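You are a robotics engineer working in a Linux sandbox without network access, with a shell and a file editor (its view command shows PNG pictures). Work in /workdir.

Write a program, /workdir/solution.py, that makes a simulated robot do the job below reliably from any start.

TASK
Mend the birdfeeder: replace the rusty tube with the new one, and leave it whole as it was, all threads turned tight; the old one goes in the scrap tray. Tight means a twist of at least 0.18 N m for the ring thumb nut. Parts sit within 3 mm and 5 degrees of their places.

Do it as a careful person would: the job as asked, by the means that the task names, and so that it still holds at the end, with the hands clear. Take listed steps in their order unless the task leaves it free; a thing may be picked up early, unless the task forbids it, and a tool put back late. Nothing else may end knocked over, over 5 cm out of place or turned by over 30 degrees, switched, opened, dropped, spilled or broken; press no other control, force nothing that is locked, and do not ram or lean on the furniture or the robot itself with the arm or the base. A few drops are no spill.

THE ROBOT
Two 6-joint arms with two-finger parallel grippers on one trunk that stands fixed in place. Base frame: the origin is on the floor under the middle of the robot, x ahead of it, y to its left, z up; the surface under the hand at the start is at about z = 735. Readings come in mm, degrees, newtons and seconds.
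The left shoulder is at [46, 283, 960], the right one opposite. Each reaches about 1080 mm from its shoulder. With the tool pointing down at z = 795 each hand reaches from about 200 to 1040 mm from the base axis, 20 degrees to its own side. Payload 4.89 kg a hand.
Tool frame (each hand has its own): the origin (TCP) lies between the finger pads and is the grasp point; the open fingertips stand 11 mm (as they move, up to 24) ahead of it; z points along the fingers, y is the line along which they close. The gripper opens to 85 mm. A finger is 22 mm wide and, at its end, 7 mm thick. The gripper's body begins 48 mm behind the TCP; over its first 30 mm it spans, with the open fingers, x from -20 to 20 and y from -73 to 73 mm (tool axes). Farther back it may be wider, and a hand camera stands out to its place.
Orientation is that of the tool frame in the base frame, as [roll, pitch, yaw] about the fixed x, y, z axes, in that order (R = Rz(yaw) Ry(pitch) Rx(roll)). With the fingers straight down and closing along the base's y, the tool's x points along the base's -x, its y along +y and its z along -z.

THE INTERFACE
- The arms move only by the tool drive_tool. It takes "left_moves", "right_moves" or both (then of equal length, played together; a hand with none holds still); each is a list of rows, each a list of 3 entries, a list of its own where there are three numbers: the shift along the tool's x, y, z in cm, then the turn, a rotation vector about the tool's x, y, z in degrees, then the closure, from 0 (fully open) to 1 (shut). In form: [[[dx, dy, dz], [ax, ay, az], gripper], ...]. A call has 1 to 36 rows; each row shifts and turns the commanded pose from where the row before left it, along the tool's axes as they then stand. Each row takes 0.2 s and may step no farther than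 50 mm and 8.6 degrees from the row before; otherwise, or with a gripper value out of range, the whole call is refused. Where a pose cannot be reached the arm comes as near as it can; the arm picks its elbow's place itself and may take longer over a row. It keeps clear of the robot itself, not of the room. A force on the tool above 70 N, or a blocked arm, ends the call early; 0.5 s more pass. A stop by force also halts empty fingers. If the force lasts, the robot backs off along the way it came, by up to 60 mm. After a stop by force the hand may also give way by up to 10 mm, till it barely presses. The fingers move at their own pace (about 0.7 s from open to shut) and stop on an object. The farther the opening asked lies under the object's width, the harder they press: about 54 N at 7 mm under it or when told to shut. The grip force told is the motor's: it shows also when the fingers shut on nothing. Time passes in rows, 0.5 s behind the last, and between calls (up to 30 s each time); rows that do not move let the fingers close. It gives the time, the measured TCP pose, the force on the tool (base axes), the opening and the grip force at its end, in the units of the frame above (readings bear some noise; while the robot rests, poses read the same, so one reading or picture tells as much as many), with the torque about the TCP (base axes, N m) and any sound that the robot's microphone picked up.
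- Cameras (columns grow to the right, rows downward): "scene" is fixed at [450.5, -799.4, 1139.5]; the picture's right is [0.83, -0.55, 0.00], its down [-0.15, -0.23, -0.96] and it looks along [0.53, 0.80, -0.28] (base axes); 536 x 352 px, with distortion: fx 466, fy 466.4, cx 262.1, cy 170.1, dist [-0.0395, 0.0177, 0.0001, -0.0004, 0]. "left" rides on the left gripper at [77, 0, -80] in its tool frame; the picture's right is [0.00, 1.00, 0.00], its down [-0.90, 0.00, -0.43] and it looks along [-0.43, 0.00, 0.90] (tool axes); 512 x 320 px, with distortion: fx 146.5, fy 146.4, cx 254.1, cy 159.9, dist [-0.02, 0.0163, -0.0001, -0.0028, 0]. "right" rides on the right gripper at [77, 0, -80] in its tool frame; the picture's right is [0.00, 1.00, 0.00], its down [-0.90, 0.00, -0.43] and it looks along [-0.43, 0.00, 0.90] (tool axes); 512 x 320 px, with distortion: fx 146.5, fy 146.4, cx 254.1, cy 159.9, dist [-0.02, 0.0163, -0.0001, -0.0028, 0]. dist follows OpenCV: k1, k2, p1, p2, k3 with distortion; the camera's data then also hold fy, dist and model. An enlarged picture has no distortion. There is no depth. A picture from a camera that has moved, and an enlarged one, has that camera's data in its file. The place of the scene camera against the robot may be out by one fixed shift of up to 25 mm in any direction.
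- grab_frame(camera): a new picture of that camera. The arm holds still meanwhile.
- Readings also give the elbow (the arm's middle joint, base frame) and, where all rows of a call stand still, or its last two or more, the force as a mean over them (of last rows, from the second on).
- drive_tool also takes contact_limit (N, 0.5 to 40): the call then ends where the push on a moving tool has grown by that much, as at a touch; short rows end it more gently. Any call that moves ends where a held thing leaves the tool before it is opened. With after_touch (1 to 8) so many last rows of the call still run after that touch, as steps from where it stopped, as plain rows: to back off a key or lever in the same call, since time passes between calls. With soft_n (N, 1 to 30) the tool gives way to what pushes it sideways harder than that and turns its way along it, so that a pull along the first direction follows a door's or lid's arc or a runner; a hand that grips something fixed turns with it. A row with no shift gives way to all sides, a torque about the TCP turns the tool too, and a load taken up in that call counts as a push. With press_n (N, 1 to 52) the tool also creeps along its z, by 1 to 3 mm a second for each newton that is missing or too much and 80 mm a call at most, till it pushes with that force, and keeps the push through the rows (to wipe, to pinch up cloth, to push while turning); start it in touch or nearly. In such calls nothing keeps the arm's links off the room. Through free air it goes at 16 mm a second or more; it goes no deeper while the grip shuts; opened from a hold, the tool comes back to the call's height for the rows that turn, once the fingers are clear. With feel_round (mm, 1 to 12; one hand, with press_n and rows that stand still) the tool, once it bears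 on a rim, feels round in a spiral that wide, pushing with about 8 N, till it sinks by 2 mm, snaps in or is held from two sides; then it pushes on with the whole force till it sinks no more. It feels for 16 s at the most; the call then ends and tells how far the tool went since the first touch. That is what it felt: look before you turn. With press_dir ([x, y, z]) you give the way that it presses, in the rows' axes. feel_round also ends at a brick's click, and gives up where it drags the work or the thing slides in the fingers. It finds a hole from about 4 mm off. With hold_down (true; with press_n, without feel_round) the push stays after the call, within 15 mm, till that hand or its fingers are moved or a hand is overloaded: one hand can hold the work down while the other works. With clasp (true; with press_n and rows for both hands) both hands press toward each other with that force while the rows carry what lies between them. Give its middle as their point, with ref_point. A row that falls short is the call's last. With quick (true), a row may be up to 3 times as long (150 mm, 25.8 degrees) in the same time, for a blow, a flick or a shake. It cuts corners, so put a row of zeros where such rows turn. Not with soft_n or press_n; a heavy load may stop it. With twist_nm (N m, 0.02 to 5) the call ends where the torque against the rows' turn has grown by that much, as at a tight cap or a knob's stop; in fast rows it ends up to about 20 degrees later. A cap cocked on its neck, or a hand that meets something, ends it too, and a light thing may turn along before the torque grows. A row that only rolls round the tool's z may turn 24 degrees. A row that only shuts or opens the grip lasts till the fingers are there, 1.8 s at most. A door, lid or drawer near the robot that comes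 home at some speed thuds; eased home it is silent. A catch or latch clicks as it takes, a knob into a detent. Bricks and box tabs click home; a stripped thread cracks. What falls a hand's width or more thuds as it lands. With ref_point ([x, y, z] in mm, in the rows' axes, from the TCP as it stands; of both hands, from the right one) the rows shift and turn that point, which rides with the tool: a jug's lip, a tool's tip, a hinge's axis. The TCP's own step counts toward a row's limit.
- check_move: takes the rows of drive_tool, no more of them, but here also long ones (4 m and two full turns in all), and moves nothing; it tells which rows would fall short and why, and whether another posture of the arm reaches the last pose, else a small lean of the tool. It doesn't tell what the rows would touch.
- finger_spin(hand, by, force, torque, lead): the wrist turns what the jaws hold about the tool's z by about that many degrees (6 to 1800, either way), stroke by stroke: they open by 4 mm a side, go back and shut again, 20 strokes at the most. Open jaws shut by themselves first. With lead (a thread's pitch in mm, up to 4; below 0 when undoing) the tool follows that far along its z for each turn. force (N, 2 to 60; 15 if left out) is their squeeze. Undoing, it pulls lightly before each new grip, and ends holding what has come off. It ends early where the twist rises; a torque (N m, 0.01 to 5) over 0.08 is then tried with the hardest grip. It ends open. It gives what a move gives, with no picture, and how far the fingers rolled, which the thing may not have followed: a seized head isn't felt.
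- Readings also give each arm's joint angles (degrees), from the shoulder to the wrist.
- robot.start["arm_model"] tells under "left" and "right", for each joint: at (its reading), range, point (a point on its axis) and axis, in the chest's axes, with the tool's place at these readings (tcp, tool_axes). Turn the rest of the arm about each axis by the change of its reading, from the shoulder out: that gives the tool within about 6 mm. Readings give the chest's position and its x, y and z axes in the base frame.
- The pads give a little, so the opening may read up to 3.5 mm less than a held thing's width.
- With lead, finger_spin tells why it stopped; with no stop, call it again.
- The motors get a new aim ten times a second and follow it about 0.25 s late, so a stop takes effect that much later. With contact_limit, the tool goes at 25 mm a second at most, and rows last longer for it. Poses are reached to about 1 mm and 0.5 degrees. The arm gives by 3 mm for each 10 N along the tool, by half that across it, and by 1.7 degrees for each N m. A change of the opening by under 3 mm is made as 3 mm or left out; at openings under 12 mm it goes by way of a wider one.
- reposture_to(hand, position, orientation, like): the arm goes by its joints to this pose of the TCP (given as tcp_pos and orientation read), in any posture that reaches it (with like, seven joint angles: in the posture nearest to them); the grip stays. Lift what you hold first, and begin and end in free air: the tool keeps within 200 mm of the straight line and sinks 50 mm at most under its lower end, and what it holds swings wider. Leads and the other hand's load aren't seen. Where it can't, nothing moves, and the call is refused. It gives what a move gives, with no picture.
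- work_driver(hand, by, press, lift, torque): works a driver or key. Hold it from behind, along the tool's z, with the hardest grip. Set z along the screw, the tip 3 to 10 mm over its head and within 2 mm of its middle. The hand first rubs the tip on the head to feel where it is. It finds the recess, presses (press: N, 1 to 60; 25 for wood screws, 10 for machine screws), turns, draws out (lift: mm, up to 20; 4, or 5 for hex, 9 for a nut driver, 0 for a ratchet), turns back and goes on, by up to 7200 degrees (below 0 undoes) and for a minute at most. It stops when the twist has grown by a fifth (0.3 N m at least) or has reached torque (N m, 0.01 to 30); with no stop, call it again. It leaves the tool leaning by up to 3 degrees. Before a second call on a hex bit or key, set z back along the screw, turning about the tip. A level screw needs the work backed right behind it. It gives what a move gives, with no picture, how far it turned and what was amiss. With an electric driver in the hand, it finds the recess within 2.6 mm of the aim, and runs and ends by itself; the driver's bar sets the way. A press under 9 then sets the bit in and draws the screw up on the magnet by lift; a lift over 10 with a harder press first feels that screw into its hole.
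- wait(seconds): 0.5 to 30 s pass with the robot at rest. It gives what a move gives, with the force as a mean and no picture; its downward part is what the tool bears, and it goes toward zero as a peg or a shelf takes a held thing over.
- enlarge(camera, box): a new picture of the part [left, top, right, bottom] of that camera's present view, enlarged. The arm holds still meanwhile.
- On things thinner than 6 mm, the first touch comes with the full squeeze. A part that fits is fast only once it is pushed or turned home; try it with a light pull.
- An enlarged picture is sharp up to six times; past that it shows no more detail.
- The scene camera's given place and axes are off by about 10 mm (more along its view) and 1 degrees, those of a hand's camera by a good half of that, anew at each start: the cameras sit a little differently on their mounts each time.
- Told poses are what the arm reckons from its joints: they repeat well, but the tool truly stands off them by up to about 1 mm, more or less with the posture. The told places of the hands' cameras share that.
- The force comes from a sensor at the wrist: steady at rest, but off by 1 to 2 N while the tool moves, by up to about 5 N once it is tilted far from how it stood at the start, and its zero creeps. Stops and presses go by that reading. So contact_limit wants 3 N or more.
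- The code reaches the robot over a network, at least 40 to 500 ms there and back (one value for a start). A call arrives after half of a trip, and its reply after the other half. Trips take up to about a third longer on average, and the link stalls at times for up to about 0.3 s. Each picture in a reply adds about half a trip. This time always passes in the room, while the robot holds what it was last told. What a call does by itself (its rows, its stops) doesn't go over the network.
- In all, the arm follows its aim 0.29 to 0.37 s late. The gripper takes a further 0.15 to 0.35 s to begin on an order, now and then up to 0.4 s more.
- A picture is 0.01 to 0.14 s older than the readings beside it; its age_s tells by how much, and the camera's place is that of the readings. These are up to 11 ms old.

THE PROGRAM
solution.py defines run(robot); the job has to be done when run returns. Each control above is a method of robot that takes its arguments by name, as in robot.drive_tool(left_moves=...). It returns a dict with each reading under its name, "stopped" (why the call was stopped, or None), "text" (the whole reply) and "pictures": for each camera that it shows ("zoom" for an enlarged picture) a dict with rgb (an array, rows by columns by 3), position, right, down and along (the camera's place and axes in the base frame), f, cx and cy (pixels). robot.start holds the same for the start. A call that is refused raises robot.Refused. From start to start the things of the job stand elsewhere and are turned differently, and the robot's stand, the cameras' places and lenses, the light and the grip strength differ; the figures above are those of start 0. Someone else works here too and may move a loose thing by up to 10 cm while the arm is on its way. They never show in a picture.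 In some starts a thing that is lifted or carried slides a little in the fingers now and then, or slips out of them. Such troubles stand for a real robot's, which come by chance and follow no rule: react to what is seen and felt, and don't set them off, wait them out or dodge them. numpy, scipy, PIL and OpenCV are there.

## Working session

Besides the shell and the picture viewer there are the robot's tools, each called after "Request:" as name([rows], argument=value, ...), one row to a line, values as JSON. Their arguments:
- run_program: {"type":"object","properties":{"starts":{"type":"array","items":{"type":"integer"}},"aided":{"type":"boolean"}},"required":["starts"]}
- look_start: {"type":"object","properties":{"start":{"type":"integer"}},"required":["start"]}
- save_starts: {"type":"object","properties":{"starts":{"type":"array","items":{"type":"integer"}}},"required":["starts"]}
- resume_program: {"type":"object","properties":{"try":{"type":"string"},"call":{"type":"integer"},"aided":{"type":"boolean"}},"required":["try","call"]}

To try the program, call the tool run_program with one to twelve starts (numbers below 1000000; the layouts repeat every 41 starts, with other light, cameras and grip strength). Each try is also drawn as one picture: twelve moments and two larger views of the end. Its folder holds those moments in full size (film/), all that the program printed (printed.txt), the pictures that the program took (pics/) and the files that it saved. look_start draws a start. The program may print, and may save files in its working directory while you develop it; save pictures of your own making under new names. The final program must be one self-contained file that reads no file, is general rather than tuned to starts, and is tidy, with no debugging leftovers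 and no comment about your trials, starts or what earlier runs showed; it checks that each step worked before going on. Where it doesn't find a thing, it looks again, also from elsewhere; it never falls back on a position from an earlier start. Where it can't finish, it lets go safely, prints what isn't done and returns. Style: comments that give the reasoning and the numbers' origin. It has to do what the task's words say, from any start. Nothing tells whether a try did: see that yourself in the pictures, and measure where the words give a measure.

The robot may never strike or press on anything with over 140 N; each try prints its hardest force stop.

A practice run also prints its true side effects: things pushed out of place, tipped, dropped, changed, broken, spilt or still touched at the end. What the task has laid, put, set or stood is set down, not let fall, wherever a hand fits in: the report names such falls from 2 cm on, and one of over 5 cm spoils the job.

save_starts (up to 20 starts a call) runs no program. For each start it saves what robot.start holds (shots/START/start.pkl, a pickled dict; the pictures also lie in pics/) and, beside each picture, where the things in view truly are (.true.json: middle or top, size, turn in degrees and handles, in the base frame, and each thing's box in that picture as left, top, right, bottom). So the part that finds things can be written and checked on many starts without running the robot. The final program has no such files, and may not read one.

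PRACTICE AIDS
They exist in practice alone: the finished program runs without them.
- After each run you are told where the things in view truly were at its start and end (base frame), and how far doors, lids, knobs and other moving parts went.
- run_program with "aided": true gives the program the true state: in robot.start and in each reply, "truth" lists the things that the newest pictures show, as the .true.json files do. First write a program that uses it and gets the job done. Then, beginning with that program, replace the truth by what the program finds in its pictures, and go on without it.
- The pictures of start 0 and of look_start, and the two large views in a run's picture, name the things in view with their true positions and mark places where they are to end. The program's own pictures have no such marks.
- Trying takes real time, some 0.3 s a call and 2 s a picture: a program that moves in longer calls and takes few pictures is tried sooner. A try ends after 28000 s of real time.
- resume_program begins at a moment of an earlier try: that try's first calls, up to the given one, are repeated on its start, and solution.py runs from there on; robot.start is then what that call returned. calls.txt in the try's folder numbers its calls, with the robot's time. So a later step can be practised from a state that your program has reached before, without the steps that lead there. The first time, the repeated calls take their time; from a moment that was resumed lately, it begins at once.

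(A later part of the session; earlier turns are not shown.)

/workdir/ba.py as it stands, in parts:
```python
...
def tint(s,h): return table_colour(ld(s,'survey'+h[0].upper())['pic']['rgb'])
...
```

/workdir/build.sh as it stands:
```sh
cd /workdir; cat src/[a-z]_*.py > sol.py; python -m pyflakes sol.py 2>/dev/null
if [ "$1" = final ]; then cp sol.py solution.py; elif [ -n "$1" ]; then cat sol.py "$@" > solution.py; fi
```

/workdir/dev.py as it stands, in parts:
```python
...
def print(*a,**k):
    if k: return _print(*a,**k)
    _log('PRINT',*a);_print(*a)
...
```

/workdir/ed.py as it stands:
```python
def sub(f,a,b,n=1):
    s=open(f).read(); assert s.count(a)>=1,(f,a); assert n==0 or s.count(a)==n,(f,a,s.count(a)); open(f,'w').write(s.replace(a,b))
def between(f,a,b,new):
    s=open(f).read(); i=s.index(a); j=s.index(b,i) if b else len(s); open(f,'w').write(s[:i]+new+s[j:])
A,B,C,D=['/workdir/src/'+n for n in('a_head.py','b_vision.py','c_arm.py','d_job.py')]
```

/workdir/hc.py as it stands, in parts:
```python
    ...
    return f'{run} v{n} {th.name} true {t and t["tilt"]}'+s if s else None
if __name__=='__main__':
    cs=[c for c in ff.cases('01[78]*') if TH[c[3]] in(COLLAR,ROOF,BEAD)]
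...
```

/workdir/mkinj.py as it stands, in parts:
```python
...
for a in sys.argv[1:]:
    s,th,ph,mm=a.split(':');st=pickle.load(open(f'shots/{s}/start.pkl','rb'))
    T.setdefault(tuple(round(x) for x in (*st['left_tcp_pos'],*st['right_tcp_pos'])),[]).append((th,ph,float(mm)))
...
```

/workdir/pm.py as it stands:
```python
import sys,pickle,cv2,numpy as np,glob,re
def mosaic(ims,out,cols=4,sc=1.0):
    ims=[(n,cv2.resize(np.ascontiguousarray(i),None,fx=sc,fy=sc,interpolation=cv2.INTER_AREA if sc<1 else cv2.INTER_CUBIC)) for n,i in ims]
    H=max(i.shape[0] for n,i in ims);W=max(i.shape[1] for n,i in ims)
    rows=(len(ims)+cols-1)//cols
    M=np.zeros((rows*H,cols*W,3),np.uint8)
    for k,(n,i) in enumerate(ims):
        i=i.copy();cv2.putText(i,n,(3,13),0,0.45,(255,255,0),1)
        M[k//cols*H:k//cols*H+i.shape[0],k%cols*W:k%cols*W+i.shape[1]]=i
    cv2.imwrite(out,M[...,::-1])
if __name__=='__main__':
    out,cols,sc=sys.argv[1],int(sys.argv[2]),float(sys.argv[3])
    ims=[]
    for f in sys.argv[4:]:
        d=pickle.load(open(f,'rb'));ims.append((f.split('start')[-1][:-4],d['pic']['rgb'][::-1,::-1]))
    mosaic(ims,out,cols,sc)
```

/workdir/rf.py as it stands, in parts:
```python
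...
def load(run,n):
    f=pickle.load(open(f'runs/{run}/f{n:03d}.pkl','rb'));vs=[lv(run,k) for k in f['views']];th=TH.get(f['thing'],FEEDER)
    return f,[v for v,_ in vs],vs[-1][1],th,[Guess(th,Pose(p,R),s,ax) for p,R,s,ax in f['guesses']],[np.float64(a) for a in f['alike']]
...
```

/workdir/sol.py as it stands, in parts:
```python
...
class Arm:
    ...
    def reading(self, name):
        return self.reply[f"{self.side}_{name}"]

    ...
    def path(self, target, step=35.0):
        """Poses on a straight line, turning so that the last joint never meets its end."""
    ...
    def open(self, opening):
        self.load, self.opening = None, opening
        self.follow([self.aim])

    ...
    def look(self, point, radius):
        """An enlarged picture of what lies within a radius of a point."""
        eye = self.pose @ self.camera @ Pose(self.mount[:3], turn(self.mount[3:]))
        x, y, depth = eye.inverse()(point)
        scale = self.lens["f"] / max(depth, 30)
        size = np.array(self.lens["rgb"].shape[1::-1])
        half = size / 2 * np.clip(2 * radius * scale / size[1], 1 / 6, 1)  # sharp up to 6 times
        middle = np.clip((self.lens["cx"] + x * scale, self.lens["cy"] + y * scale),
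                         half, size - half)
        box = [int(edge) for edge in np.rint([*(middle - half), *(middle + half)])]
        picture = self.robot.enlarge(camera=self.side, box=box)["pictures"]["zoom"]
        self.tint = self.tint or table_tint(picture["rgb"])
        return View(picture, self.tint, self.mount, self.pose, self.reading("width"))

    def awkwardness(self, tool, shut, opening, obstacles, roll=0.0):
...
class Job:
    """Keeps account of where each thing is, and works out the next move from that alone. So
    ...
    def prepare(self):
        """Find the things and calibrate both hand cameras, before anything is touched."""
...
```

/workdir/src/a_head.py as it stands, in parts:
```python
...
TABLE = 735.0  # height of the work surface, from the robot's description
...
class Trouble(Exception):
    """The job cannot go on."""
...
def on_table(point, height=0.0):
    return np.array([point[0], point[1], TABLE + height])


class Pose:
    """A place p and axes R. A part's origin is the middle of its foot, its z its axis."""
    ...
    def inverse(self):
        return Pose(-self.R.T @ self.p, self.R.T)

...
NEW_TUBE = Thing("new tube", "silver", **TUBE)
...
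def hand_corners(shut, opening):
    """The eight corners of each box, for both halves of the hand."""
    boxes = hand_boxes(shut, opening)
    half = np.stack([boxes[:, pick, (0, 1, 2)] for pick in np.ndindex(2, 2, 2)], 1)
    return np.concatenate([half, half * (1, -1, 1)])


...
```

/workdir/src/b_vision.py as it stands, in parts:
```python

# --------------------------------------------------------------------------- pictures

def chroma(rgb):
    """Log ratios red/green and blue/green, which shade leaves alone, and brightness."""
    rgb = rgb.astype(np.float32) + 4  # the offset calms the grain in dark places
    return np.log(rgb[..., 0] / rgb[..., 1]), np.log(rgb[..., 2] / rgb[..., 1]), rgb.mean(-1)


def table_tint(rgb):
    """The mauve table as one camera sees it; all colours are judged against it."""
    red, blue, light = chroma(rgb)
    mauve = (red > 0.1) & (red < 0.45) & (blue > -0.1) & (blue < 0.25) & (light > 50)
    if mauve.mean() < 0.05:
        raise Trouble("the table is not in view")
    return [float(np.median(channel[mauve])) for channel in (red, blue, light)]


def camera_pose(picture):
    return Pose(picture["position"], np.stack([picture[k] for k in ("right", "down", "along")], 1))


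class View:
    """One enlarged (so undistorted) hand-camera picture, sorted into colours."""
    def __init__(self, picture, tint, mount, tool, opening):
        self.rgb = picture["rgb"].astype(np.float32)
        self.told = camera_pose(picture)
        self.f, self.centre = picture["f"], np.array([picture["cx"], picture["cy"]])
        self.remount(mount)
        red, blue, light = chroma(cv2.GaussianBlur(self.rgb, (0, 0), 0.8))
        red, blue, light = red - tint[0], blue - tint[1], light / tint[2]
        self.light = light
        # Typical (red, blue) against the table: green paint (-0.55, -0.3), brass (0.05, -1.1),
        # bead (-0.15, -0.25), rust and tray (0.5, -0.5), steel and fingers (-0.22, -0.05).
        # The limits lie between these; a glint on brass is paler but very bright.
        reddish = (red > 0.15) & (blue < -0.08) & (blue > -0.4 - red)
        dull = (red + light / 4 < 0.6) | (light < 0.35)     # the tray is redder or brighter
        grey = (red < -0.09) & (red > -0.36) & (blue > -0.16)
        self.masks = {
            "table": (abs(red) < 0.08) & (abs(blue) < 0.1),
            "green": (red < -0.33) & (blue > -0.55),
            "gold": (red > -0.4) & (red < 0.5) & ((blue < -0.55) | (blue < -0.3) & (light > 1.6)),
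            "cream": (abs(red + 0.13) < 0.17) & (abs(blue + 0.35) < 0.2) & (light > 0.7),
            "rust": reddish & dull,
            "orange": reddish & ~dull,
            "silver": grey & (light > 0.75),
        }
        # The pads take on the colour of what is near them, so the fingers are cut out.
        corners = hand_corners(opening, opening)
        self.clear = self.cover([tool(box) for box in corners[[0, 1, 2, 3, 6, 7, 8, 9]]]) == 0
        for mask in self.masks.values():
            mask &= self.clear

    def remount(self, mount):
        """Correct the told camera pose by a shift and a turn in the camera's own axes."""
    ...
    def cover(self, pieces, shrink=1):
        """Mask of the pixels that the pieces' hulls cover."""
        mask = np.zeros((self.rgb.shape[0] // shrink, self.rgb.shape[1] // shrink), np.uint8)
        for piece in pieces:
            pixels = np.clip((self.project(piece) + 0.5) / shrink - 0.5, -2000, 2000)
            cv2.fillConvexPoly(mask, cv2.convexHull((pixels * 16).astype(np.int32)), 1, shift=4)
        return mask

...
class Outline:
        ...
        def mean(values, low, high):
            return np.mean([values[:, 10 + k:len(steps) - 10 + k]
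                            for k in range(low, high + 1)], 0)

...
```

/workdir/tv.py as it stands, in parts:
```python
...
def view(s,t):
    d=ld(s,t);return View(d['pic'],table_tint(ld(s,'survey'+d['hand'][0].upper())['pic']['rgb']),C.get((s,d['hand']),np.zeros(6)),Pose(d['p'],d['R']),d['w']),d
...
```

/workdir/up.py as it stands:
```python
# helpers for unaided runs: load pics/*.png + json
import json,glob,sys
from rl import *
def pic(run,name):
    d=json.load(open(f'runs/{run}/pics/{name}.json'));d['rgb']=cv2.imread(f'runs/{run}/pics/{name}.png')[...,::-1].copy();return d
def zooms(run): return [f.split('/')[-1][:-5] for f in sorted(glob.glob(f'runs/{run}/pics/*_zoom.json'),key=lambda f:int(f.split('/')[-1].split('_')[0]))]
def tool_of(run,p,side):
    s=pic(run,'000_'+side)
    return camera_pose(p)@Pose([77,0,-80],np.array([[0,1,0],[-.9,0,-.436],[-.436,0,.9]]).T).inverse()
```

Request:
save_starts(starts=[176,177,178,179,180,181,182,183,184,185,186,187,188,189,190,191,192,193,194,195])

```text
shots/176: start.pkl, pics/000_scene.true.json, pics/000_right.true.json, pics/000_left.true.json
shots/177: start.pkl, pics/000_scene.true.json, pics/000_right.true.json, pics/000_left.true.json
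shots/178: start.pkl, pics/000_scene.true.json, pics/000_right.true.json, pics/000_left.true.json
shots/179: start.pkl, pics/000_scene.true.json, pics/000_right.true.json, pics/000_left.true.json
shots/180: start.pkl, pics/000_scene.true.json, pics/000_right.true.json, pics/000_left.true.json
shots/181: start.pkl, pics/000_scene.true.json, pics/000_right.true.json, pics/000_left.true.json
shots/182: start.pkl, pics/000_scene.true.json, pics/000_right.true.json, pics/000_left.true.json
shots/183: start.pkl, pics/000_scene.true.json, pics/000_right.true.json, pics/000_left.true.json
shots/184: start.pkl, pics/000_scene.true.json, pics/000_right.true.json, pics/000_left.true.json
shots/185: start.pkl, pics/000_scene.true.json, pics/000_right.true.json, pics/000_left.true.json
shots/186: start.pkl, pics/000_scene.true.json, pics/000_right.true.json, pics/000_left.true.json
shots/187: start.pkl, pics/000_scene.true.json, pics/000_right.true.json, pics/000_left.true.json
shots/188: start.pkl, pics/000_scene.true.json, pics/000_right.true.json, pics/000_left.true.json
shots/189: start.pkl, pics/000_scene.true.json, pics/000_right.true.json, pics/000_left.true.json
shots/190: start.pkl, pics/000_scene.true.json, pics/000_right.true.json, pics/000_left.true.json
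shots/191: start.pkl, pics/000_scene.true.json, pics/000_right.true.json, pics/000_left.true.json
shots/192: start.pkl, pics/000_scene.true.json, pics/000_right.true.json, pics/000_left.true.json
shots/193: start.pkl, pics/000_scene.true.json, pics/000_right.true.json, pics/000_left.true.json
shots/194: start.pkl, pics/000_scene.true.json, pics/000_right.true.json, pics/000_left.true.json
shots/195: start.pkl, pics/000_scene.true.json, pics/000_right.true.json, pics/000_left.true.json
```

Request:
save_starts(starts=[196,197,198,199,200,201,202,203,204,205,206,207,208,209,210,211,212,213,214,215])

```text
shots/196: start.pkl, pics/000_scene.true.json, pics/000_right.true.json, pics/000_left.true.json
shots/197: start.pkl, pics/000_scene.true.json, pics/000_right.true.json, pics/000_left.true.json
shots/198: start.pkl, pics/000_scene.true.json, pics/000_right.true.json, pics/000_left.true.json
shots/199: start.pkl, pics/000_scene.true.json, pics/000_right.true.json, pics/000_left.true.json
shots/200: start.pkl, pics/000_scene.true.json, pics/000_right.true.json, pics/000_left.true.json
shots/201: start.pkl, pics/000_scene.true.json, pics/000_right.true.json, pics/000_left.true.json
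shots/202: start.pkl, pics/000_scene.true.json, pics/000_right.true.json, pics/000_left.true.json
shots/203: start.pkl, pics/000_scene.true.json, pics/000_right.true.json, pics/000_left.true.json
shots/204: start.pkl, pics/000_scene.true.json, pics/000_right.true.json, pics/000_left.true.json
shots/205: start.pkl, pics/000_scene.true.json, pics/000_right.true.json, pics/000_left.true.json
shots/206: start.pkl, pics/000_scene.true.json, pics/000_right.true.json, pics/000_left.true.json
shots/207: start.pkl, pics/000_scene.true.json, pics/000_right.true.json, pics/000_left.true.json
shots/208: start.pkl, pics/000_scene.true.json, pics/000_right.true.json, pics/000_left.true.json
shots/209: start.pkl, pics/000_scene.true.json, pics/000_right.true.json, pics/000_left.true.json
shots/210: start.pkl, pics/000_scene.true.json, pics/000_right.true.json, pics/000_left.true.json
shots/211: start.pkl, pics/000_scene.true.json, pics/000_right.true.json, pics/000_left.true.json
shots/212: start.pkl, pics/000_scene.true.json, pics/000_right.true.json, pics/000_left.true.json
shots/213: start.pkl, pics/000_scene.true.json, pics/000_right.true.json, pics/000_left.true.json
shots/214: start.pkl, pics/000_scene.true.json, pics/000_right.true.json, pics/000_left.true.json
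shots/215: start.pkl, pics/000_scene.true.json, pics/000_right.true.json, pics/000_left.true.json
```

```bash
cd /workdir && cat > camstat.py <<'E'
from rl import *
import os
def stats(s):
    st=pickle.load(open(f'shots/{s}/start.pkl','rb'));out=[]
    for side in('left','right'):
        p=st['pictures'][side];eye=camera_pose(p);rgb=p['rgb']
        P=np.array([(x,y,735.) for x in np.arange(480,800,6.) for y in np.arange(-200,200,6.)])
        q=eye.inverse()(P);uv=q[:,:2]/q[:,2:]*p['f']+(p['cx'],p['cy'])
        ok=(uv>3).all(1)&(uv<np.array(rgb.shape[1::-1])-3).all(1)
        u,v=uv[ok].astype(int).T
        r,b,l=chroma(cv2.GaussianBlur(rgb.astype(np.float32),(0,0),.8))
        m=l[v,u]>0.6*np.percentile(l[v,u],80)
        t=[np.median(c[v,u][m]) for c in(r,b,l)]
        tab=(abs(r-t[0])<.08)&(abs(b-t[1])<.1);tab=cv2.erode(tab.astype(np.uint8),np.ones((5,5)))>0
        g=rgb.astype(np.float32).mean(-1);hp=g-cv2.GaussianBlur(g,(0,0),1.5)
        grain=1.48*np.median(abs(hp[tab]))/t[2]*100
        g0=cv2.GaussianBlur(g,(0,0),.5);g1=cv2.GaussianBlur(g,(0,0),2.5)
        a=np.hypot(*np.gradient(g0));c=np.hypot(*np.gradient(g1));e=c>np.percentile(c,98.5)
        sharp=np.percentile(a[e]/c[e],90)
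        out.append([*t,grain,sharp,(rgb.max(-1)>=254).mean()*100,np.median(l[tab]) if tab.any() else 0])
    return out
if __name__=='__main__':
    S=sorted(int(d) for d in os.listdir('shots'));R=np.array([stats(s) for s in S]);pickle.dump((S,R),open('camstat.pkl','wb'))
    np.set_printoptions(precision=2);S=np.array(S)
    for i,n in enumerate('red blue light grain sharp clip'.split()):
        x=R[...,i];o=np.argsort(x,axis=None)
        f=lambda k:f"{S[k//2]}{'LR'[k%2]}:{x.ravel()[k]:.2f}"
        print(n,'all',np.percentile(x,[0,5,50,95,100]),'<40',np.percentile(x[S<40],[0,50,100]));print('   lo',[f(k) for k in o[:8]]);print('   hi',[f(k) for k in o[::-1][:8]])
    for s in (48,63,66,78,29,34): print(s,R[list(S).index(s)].tolist().__class__ and np.round(R[list(S).index(s)],2).tolist())
E
python camstat.py
```

```text
red all [0.1  0.17 0.23 0.29 0.42] <40 [0.15 0.23 0.3 ]
   lo ['177L:0.10', '152L:0.10', '166L:0.14', '24L:0.15', '127L:0.15', '197L:0.15', '171L:0.15', '22R:0.16']
   hi ['48L:0.42', '189R:0.42', '178L:0.32', '176R:0.32', '135L:0.32', '195R:0.31', '157R:0.31', '173R:0.31']
blue all [-0.04 -0.01  0.05  0.1   0.15] <40 [-0.03  0.05  0.11]
   lo ['178L:-0.04', '134L:-0.03', '124R:-0.03', '189R:-0.03', '48L:-0.03', '3L:-0.03', '102L:-0.03', '39R:-0.02']
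   hi ['177R:0.15', '152L:0.15', '177L:0.13', '194R:0.13', '194L:0.12', '1R:0.11', '160R:0.11', '127L:0.11']
light all [ 81.51  95.48 116.43 144.01 163.29] <40 [ 85.91 119.09 159.61]
   lo ['115R:81.51', '17L:85.91', '204L:86.06', '100R:88.65', '25L:89.84', '196L:90.80', '162L:91.66', '189L:91.89']
   hi ['149R:163.29', '181R:160.83', '102R:160.21', '19R:159.61', '205R:156.89', '20R:156.65', '171R:154.54', '31R:153.96']
grain all [0.49 0.56 0.92 1.76 2.16] <40 [0.52 0.86 1.96]
   lo ['197R:0.49', '201R:0.49', '190R:0.50', '35R:0.52', '35L:0.52', '139R:0.52', '63L:0.53', '2R:0.53']
   hi ['180R:2.16', '157L:2.09', '165L:2.04', '131L:2.01', '36L:1.96', '170L:1.95', '121L:1.95', '154L:1.94']
sharp all [2.27 2.47 3.06 3.66 3.8 ] <40 [2.37 3.06 3.74]
   lo ['185L:2.27', '116R:2.31', '179L:2.33', '63L:2.33', '22L:2.37', '133L:2.38', '162L:2.39', '192L:2.40']
   hi ['177L:3.80', '130R:3.79', '105R:3.77', '151R:3.75', '28R:3.74', '109R:3.73', '15L:3.72', '124R:3.72']
clip all [0.   0.   0.   1.44 5.96] <40 [0.   0.   2.92]
   lo ['150L:0.00', '154R:0.00', '154L:0.00', '153R:0.00', '153L:0.00', '152R:0.00', '152L:0.00', '151L:0.00']
   hi ['191R:5.96', '149R:4.66', '102R:3.91', '181R:3.11', '19R:2.92', '31R:2.83', '124R:2.78', '171R:2.25']
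48 [[0.42, -0.03, 104.8, 0.95, 3.58, 0.0, 100.26], [0.23, 0.06, 140.01, 0.7, 3.16, 0.13, 131.35]]
63 [[0.23, 0.03, 126.94, 0.53, 2.33, 0.0, 117.89], [0.25, 0.02, 130.17, 1.17, 2.99, 0.0, 120.12]]
66 [[0.21, 0.05, 117.59, 1.01, 2.86, 0.0, 110.0], [0.21, 0.06, 133.27, 0.67, 3.56, 0.05, 128.9]]
78 [[0.18, 0.1, 117.65, 0.54, 2.43, 0.0, 113.38], [0.2, 0.09, 130.81, 1.32, 2.66, 0.54, 127.56]]
29 [[0.22, 0.06, 131.52, 1.57, 3.14, 0.1, 122.54], [0.27, 0.03, 118.47, 0.74, 3.69, 0.0, 114.19]]
34 [[0.16, 0.08, 116.74, 1.2, 2.9, 0.0, 111.04], [0.18, 0.09, 144.69, 1.37, 3.12, 0.81, 143.7]]
```

```bash
cd /workdir && python - <<'E'
from up import *
import os
FRONT=np.array([(x,y,TABLE) for x in(500,850) for y in(-200,200)],float)
def both(p,tool):
    old=table_tint(p['rgb']);v=View(p,old,np.zeros(6),tool,85)
    col=chroma(cv2.GaussianBlur(v.rgb,(0,0),.8));m=v.clear&(v.cover([FRONT])>0)
    new=[np.median(c[m]) for c in col];near=(abs(col[0]-new[0])<.08)&(abs(col[1]-new[1])<.1)
    two=[np.median(c[near&v.clear]) for c in col]
    return [m.sum(),near[m].mean(),new[0]-old[0],new[1]-old[1],new[2]/old[2],two[0]-old[0],two[1]-old[1],two[2]/old[2]]
R=[];N=[]
for r in sorted(glob.glob('runs/01[5-9]_*')+glob.glob('runs/02[01]_*')):
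    for n in(1,2):
        d=pickle.load(open(f'{r}/v{n:03d}.pkl','rb'));R.append(both(d['pic'],Pose(d['p'],d['R'])));N.append(r+str(n))
for run in sorted(os.path.basename(r) for r in glob.glob('runs/022_*')):
    for n,s in zip(zooms(run)[:2],('left','right')):
        p=pic(run,n);R.append(both(p,tool_of(run,p,s)));N.append(run+s)
R=np.array(R);np.set_printoptions(precision=3)
for i,n in enumerate('pixels share dr db light dr2 db2 light2'.split()): print(n,np.percentile(R[:,i],[0,1,10,50,90,99,100]),N[R[:,i].argmin()],N[R[:,i].argmax()])
E
```

```text
pixels [6826.   6871.45 6902.5  6966.   7065.   7135.95 7149.  ] 022_start40right runs/016_start71
share [0.695 0.709 0.817 0.939 0.985 0.998 1.   ] runs/019_start192 runs/016_start61
dr [-0.007 -0.007 -0.006 -0.003  0.002  0.013  0.128] 022_start36left 022_start48left
db [-0.012 -0.011 -0.005 -0.     0.004  0.014  0.022] runs/015_start112 022_start48left
light [0.985 0.986 1.023 1.043 1.068 1.085 1.088] runs/015_start101 runs/015_start171
dr2 [-0.002 -0.002 -0.001  0.     0.002  0.016  0.13 ] runs/020_start241 022_start48left
db2 [-0.002 -0.001 -0.     0.001  0.004  0.015  0.024] runs/016_start91 022_start48left
light2 [0.922 0.922 1.001 1.007 1.013 1.019 1.024] runs/015_start111 runs/020_start282
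```

```bash
cd /workdir && python - <<'E'
from ed import *
between(B,'def table_tint(rgb):','def camera_pose','''def is_table(red, blue):
    return (abs(red) < 0.08) & (abs(blue) < 0.1)


def table_tint(colour, front):
    """The table's colour as one camera sees it, given a mask of a part that is mostly table.
    All colours are judged against it, which takes out the camera's cast."""
    red, blue, _ = (channel - np.median(channel[front]) for channel in colour)
    table = is_table(red, blue)
    if table[front].mean() < 0.5:
        raise Trouble("the table is not in view")
    return [float(np.median(channel[table])) for channel in colour]


''')
sub(B,'''        red, blue, light = chroma(cv2.GaussianBlur(self.rgb, (0, 0), 0.8))
        red, blue, light = red - tint[0], blue - tint[1], light / tint[2]
''','''        # The pads take on the colour of what is near them, so the fingers are cut out.
        corners = hand_corners(opening, opening)
        self.clear = self.cover([tool(box) for box in corners[[0, 1, 2, 3, 6, 7, 8, 9]]]) == 0
        colour = chroma(cv2.GaussianBlur(self.rgb, (0, 0), 0.8))
        self.tint = tint = tint or table_tint(colour, self.clear & (self.cover([FRONT]) > 0))
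        red, blue, light = colour[0] - tint[0], colour[1] - tint[1], colour[2] / tint[2]
''')
sub(B,'''            "table": (abs(red) < 0.08) & (abs(blue) < 0.1),
''','''            "table": is_table(red, blue),
''')
sub(B,'''        # The pads take on the colour of what is near them, so the fingers are cut out.
        corners = hand_corners(opening, opening)
        self.clear = self.cover([tool(box) for box in corners[[0, 1, 2, 3, 6, 7, 8, 9]]]) == 0
        for mask in''','''        for mask in''')
sub(B,'''def chroma(rgb):''','''# Corners of the stretch of table in front of the robot, between its hands.
FRONT = np.array([on_table((x, y)) for x in (500, 850) for y in (-200, 200)])


def chroma(rgb):''')
sub(C,'''        self.tint = self.tint or table_tint(picture["rgb"])
        return View(picture, self.tint, self.mount, self.pose, self.reading("width"))
''','''        view = View(picture, self.tint, self.mount, self.pose, self.reading("width"))
        self.tint = view.tint
        return view
''')
E
cat > prep.py <<'E'

# dev: only prepare, look at no more than 3 sightings, then look at the tube as `take` would
_places0=Job.places
def _places(self,thing,near):
    yield from itertools.islice(_places0(self,thing,near),4)
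Job.places=_places
def _work(self):
    self.prepare()
    if NEW_TUBE not in self.where: print('NOT FOUND')
Job.work=_work
E
sh build.sh dev.py prep.py; python - <<'E'
from up import *
for run in('022_start48','022_start63'):
    for n,s in zip(zooms(run)[:2],('left','right')):
        p=pic(run,n);print(run,View(p,None,np.zeros(6),tool_of(run,p,s),85).tint)
E
```

```text
022_start48 [0.42265433073043823, -0.025961965322494507, 108.48158264160156]
022_start48 [0.2449607253074646, 0.06640493124723434, 124.58204650878906]
022_start63 [0.2418375015258789, 0.03168237581849098, 120.88041687011719]
022_start63 [0.26976239681243896, 0.020648285746574402, 115.87234497070312]
```

Request:
run_program(starts=[48,63,66,78,189,177,185,179,116,180,157,191], aided=true)

```text
start 48: the program ran to its end; ended at 121 s after 59 calls; force stops 0; side effects: none; picture: runs/029_start48/film.png
truly, at the start (base frame, mm): new tube middle [833.0, 220.0, 771.0], turned 52.0 degrees; feeder roof middle [800.0, 50.0, 844.0], turned -90.0 degrees; spacer bead middle [800.0, 50.0, 866.0], turned -90.0 degrees; ring thumb nut middle [800.0, 50.0, 893.0], turned -90.0 degrees; rusty tube middle [800.0, 50.0, 782.0], turned -90.0 degrees; scrap top [825.0, -240.0, 739.0], turned -90.0 degrees
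truly, at the end (base frame, mm): new tube middle [833.0, 220.0, 771.0], turned 52.0 degrees; feeder roof middle [800.0, 50.0, 844.0], turned -90.0 degrees; spacer bead middle [800.0, 50.0, 866.0], turned -90.0 degrees; ring thumb nut middle [800.0, 50.0, 893.0], turned -90.0 degrees; rusty tube middle [800.0, 50.0, 782.0], turned -90.0 degrees; scrap top [825.0, -240.0, 739.0], turned -90.0 degrees
Done: the feeder is whole with its new tube, and the rusty one is in the tray.

start 63: the program ran to its end; ended at 175 s after 69 calls; force stops 0; side effects: none; picture: runs/029_start63/film.png
truly, at the start (base frame, mm): new tube middle [891.0, 341.0, 771.0], turned 67.0 degrees; feeder roof middle [850.0, 150.0, 844.0], turned -90.0 degrees; spacer bead middle [850.0, 150.0, 866.0], turned -90.0 degrees; ring thumb nut middle [850.0, 150.0, 893.0], turned -90.0 degrees; rusty tube middle [850.0, 150.0, 782.0], turned -90.0 degrees; scrap top [875.0, -140.0, 739.0], turned -90.0 degrees
truly, at the end (base frame, mm): new tube middle [891.0, 341.0, 771.0], turned 67.0 degrees; feeder roof middle [850.0, 150.0, 844.0], turned -90.0 degrees; spacer bead middle [850.0, 150.0, 866.0], turned -90.0 degrees; ring thumb nut middle [850.0, 150.0, 893.0], turned -90.0 degrees; rusty tube middle [850.0, 150.0, 782.0], turned -90.0 degrees; scrap top [875.0, -140.0, 739.0], turned -90.0 degrees
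Done: the feeder is whole with its new tube, and the rusty one is in the tray.

start 66: the program ran to its end; ended at 147 s after 63 calls; force stops 0; side effects: none; picture: runs/029_start66/film.png
truly, at the start (base frame, mm): new tube middle [609.0, 81.0, 771.0], turned 7.0 degrees; feeder roof middle [800.0, 0.0, 844.0], turned -90.0 degrees; spacer bead middle [800.0, 0.0, 866.0], turned -90.0 degrees; ring thumb nut middle [800.0, 0.0, 893.0], turned -90.0 degrees; rusty tube middle [800.0, 0.0, 782.0], turned -90.0 degrees; scrap top [825.0, -290.0, 739.0], turned -90.0 degrees; scrap tray middle [825.0, -290.0, 752.0], turned -90.0 degrees
truly, at the end (base frame, mm): new tube middle [609.0, 81.0, 771.0], turned 7.0 degrees; feeder roof middle [800.0, 0.0, 844.0], turned -90.0 degrees; spacer bead middle [800.0, 0.0, 866.0], turned -90.0 degrees; ring thumb nut middle [800.0, 0.0, 893.0], turned -90.0 degrees; rusty tube middle [800.0, 0.0, 782.0], turned -90.0 degrees; scrap top [825.0, -290.0, 739.0], turned -90.0 degrees
Done: the feeder is whole with its new tube, and the rusty one is in the tray.

start 78: the program ran to its end; ended at 158 s after 61 calls; force stops 0; side effects: none; picture: runs/029_start78/film.png
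truly, at the start (base frame, mm): new tube middle [678.0, -57.0, 771.0], turned 76.0 degrees; feeder roof middle [850.0, -50.0, 844.0], turned -90.0 degrees; spacer bead middle [850.0, -50.0, 866.0], turned -90.0 degrees; ring thumb nut middle [850.0, -50.0, 893.0], turned -90.0 degrees; rusty tube middle [850.0, -50.0, 782.0], turned -90.0 degrees; scrap top [875.0, -340.0, 739.0], turned -90.0 degrees
truly, at the end (base frame, mm): new tube middle [678.0, -57.0, 771.0], turned 76.0 degrees; feeder roof middle [850.0, -50.0, 844.0], turned -90.0 degrees; spacer bead middle [850.0, -50.0, 866.0], turned -90.0 degrees; ring thumb nut middle [850.0, -50.0, 893.0], turned -90.0 degrees; rusty tube middle [850.0, -50.0, 782.0], turned -90.0 degrees; scrap top [875.0, -340.0, 739.0], turned -90.0 degrees
Done: the feeder is whole with its new tube, and the rusty one is in the tray.

start 189: the program ran to its end; ended at 130 s after 59 calls; force stops 0; side effects: none; picture: runs/029_start189/film.png
truly, at the start (base frame, mm): new tube middle [609.0, 81.0, 771.0], turned 7.0 degrees; feeder roof middle [800.0, 0.0, 844.0], turned -90.0 degrees; spacer bead middle [800.0, 0.0, 866.0], turned -90.0 degrees; ring thumb nut middle [800.0, 0.0, 893.0], turned -90.0 degrees; rusty tube middle [800.0, 0.0, 782.0], turned -90.0 degrees; scrap top [825.0, -290.0, 739.0], turned -90.0 degrees; scrap tray middle [825.0, -290.0, 752.0], turned -90.0 degrees
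truly, at the end (base frame, mm): new tube middle [609.0, 81.0, 771.0], turned 7.0 degrees; feeder roof middle [800.0, 0.0, 844.0], turned -90.0 degrees; spacer bead middle [800.0, 0.0, 866.0], turned -90.0 degrees; ring thumb nut middle [800.0, 0.0, 893.0], turned -90.0 degrees; rusty tube middle [800.0, 0.0, 782.0], turned -90.0 degrees; scrap top [825.0, -290.0, 739.0], turned -90.0 degrees
Done: the feeder is whole with its new tube, and the rusty one is in the tray.

start 177: the program ran to its end; ended at 90 s after 51 calls; force stops 0; side effects: none; picture: runs/029_start177/film.png
truly, at the start (base frame, mm): new tube middle [763.0, 407.0, 771.0], turned 67.0 degrees; feeder roof middle [750.0, 150.0, 844.0], turned -90.0 degrees; spacer bead middle [750.0, 150.0, 866.0], turned -90.0 degrees; ring thumb nut middle [750.0, 150.0, 893.0], turned -90.0 degrees; rusty tube middle [750.0, 150.0, 782.0], turned -90.0 degrees; scrap top [775.0, -140.0, 739.0], turned -90.0 degrees; birdfeeder dish middle [750.0, 150.0, 809.0], turned -90.0 degrees; scrap tray middle [775.0, -140.0, 752.0], turned -90.0 degrees
truly, at the end (base frame, mm): new tube middle [763.0, 407.0, 771.0], turned 67.0 degrees; feeder roof middle [750.0, 150.0, 844.0], turned -90.0 degrees; spacer bead middle [750.0, 150.0, 866.0], turned -90.0 degrees; ring thumb nut middle [750.0, 150.0, 893.0], turned -90.0 degrees; rusty tube middle [750.0, 150.0, 782.0], turned -90.0 degrees; scrap top [775.0, -140.0, 739.0], turned -90.0 degrees
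Done: the feeder is whole with its new tube, and the rusty one is in the tray.

start 185: the program ran to its end; ended at 145 s after 63 calls; force stops 0; side effects: none; picture: runs/029_start185/film.png
truly, at the start (base frame, mm): new tube middle [858.0, 180.0, 771.0], turned 7.0 degrees; feeder roof middle [750.0, 0.0, 844.0], turned -90.0 degrees; spacer bead middle [750.0, 0.0, 866.0], turned -90.0 degrees; ring thumb nut middle [750.0, 0.0, 893.0], turned -90.0 degrees; rusty tube middle [750.0, 0.0, 782.0], turned -90.0 degrees; scrap top [775.0, -290.0, 739.0], turned -90.0 degrees
truly, at the end (base frame, mm): new tube middle [858.0, 180.0, 771.0], turned 7.0 degrees; feeder roof middle [750.0, 0.0, 844.0], turned -90.0 degrees; spacer bead middle [750.0, 0.0, 866.0], turned -90.0 degrees; ring thumb nut middle [750.0, 0.0, 893.0], turned -90.0 degrees; rusty tube middle [750.0, 0.0, 782.0], turned -90.0 degrees; scrap top [775.0, -290.0, 739.0], turned -90.0 degrees
Done: the feeder is whole with its new tube, and the rusty one is in the tray.

start 179: the program ran to its end; ended at 184 s after 71 calls; force stops 0; side effects: none; picture: runs/029_start179/film.png
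truly, at the start (base frame, mm): new tube middle [645.0, 168.0, 771.0], turned -14.0 degrees; feeder roof middle [750.0, 0.0, 844.0], turned -90.0 degrees; spacer bead middle [750.0, 0.0, 866.0], turned -90.0 degrees; ring thumb nut middle [750.0, 0.0, 893.0], turned -90.0 degrees; rusty tube middle [750.0, 0.0, 782.0], turned -90.0 degrees; scrap top [775.0, -290.0, 739.0], turned -90.0 degrees
truly, at the end (base frame, mm): new tube middle [645.0, 168.0, 771.0], turned -14.0 degrees; feeder roof middle [750.0, 0.0, 844.0], turned -90.0 degrees; spacer bead middle [750.0, 0.0, 866.0], turned -90.0 degrees; ring thumb nut middle [750.0, 0.0, 893.0], turned -90.0 degrees; rusty tube middle [750.0, 0.0, 782.0], turned -90.0 degrees; scrap top [775.0, -290.0, 739.0], turned -90.0 degrees
Done: the feeder is whole with its new tube, and the rusty one is in the tray.

start 116: the program ran to its end; ended at 94 s after 53 calls; force stops 0; side effects: none; picture: runs/029_start116/film.png
truly, at the start (base frame, mm): new tube middle [704.0, 95.0, 771.0], turned -118.0 degrees; feeder roof middle [750.0, -50.0, 844.0], turned -90.0 degrees; spacer bead middle [750.0, -50.0, 866.0], turned -90.0 degrees; ring thumb nut middle [750.0, -50.0, 893.0], turned -90.0 degrees; rusty tube middle [750.0, -50.0, 782.0], turned -90.0 degrees; scrap top [775.0, -340.0, 739.0], turned -90.0 degrees; scrap tray middle [775.0, -340.0, 752.0], turned -90.0 degrees
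truly, at the end (base frame, mm): new tube middle [704.0, 95.0, 771.0], turned -118.0 degrees; feeder roof middle [750.0, -50.0, 844.0], turned -90.0 degrees; spacer bead middle [750.0, -50.0, 866.0], turned -90.0 degrees; ring thumb nut middle [750.0, -50.0, 893.0], turned -90.0 degrees; rusty tube middle [750.0, -50.0, 782.0], turned -90.0 degrees; scrap top [775.0, -340.0, 739.0], turned -90.0 degrees
Done: the feeder is whole with its new tube, and the rusty one is in the tray.

start 180: the program ran to its end; ended at 97 s after 51 calls; force stops 0; side effects: none; picture: runs/029_start180/film.png
truly, at the start (base frame, mm): new tube middle [887.0, 212.0, 771.0], turned -47.0 degrees; feeder roof middle [750.0, 100.0, 844.0], turned -90.0 degrees; spacer bead middle [750.0, 100.0, 866.0], turned -90.0 degrees; ring thumb nut middle [750.0, 100.0, 893.0], turned -90.0 degrees; rusty tube middle [750.0, 100.0, 782.0], turned -90.0 degrees; scrap top [775.0, -190.0, 739.0], turned -90.0 degrees; birdfeeder dish middle [750.0, 100.0, 809.0], turned -90.0 degrees; scrap tray middle [775.0, -190.0, 752.0], turned -90.0 degrees
truly, at the end (base frame, mm): new tube middle [887.0, 212.0, 771.0], turned -47.0 degrees; feeder roof middle [750.0, 100.0, 844.0], turned -90.0 degrees; spacer bead middle [750.0, 100.0, 866.0], turned -90.0 degrees; ring thumb nut middle [750.0, 100.0, 893.0], turned -90.0 degrees; rusty tube middle [750.0, 100.0, 782.0], turned -90.0 degrees; scrap top [775.0, -190.0, 739.0], turned -90.0 degrees
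Done: the feeder is whole with its new tube, and the rusty one is in the tray.

start 157: the program ran to its end; ended at 107 s after 53 calls; force stops 0; side effects: none; picture: runs/029_start157/film.png
truly, at the start (base frame, mm): new tube middle [704.0, 95.0, 771.0], turned -118.0 degrees; feeder roof middle [750.0, -50.0, 844.0], turned -90.0 degrees; spacer bead middle [750.0, -50.0, 866.0], turned -90.0 degrees; ring thumb nut middle [750.0, -50.0, 893.0], turned -90.0 degrees; rusty tube middle [750.0, -50.0, 782.0], turned -90.0 degrees; scrap top [775.0, -340.0, 739.0], turned -90.0 degrees; scrap tray middle [775.0, -340.0, 752.0], turned -90.0 degrees; birdfeeder dish middle [750.0, -50.0, 809.0], turned -90.0 degrees
truly, at the end (base frame, mm): new tube middle [704.0, 95.0, 771.0], turned -118.0 degrees; feeder roof middle [750.0, -50.0, 844.0], turned -90.0 degrees; spacer bead middle [750.0, -50.0, 866.0], turned -90.0 degrees; ring thumb nut middle [750.0, -50.0, 893.0], turned -90.0 degrees; rusty tube middle [750.0, -50.0, 782.0], turned -90.0 degrees; scrap top [775.0, -340.0, 739.0], turned -90.0 degrees
Done: the feeder is whole with its new tube, and the rusty one is in the tray.

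start 191: the program ran to its end; ended at 96 s after 53 calls; force stops 0; side effects: none; picture: runs/029_start191/film.png
truly, at the start (base frame, mm): new tube middle [812.0, 223.0, 771.0], turned 29.0 degrees; feeder roof middle [850.0, 0.0, 844.0], turned -90.0 degrees; spacer bead middle [850.0, 0.0, 866.0], turned -90.0 degrees; ring thumb nut middle [850.0, 0.0, 893.0], turned -90.0 degrees; rusty tube middle [850.0, 0.0, 782.0], turned -90.0 degrees; scrap top [875.0, -290.0, 739.0], turned -90.0 degrees; scrap tray middle [875.0, -290.0, 752.0], turned -90.0 degrees; birdfeeder dish middle [850.0, 0.0, 809.0], turned -90.0 degrees
truly, at the end (base frame, mm): new tube middle [812.0, 223.0, 771.0], turned 29.0 degrees; feeder roof middle [850.0, 0.0, 844.0], turned -90.0 degrees; spacer bead middle [850.0, 0.0, 866.0], turned -90.0 degrees; ring thumb nut middle [850.0, 0.0, 893.0], turned -90.0 degrees; rusty tube middle [850.0, 0.0, 782.0], turned -90.0 degrees; scrap top [875.0, -290.0, 739.0], turned -90.0 degrees
Done: the feeder is whole with its new tube, and the rusty one is in the tray.
```

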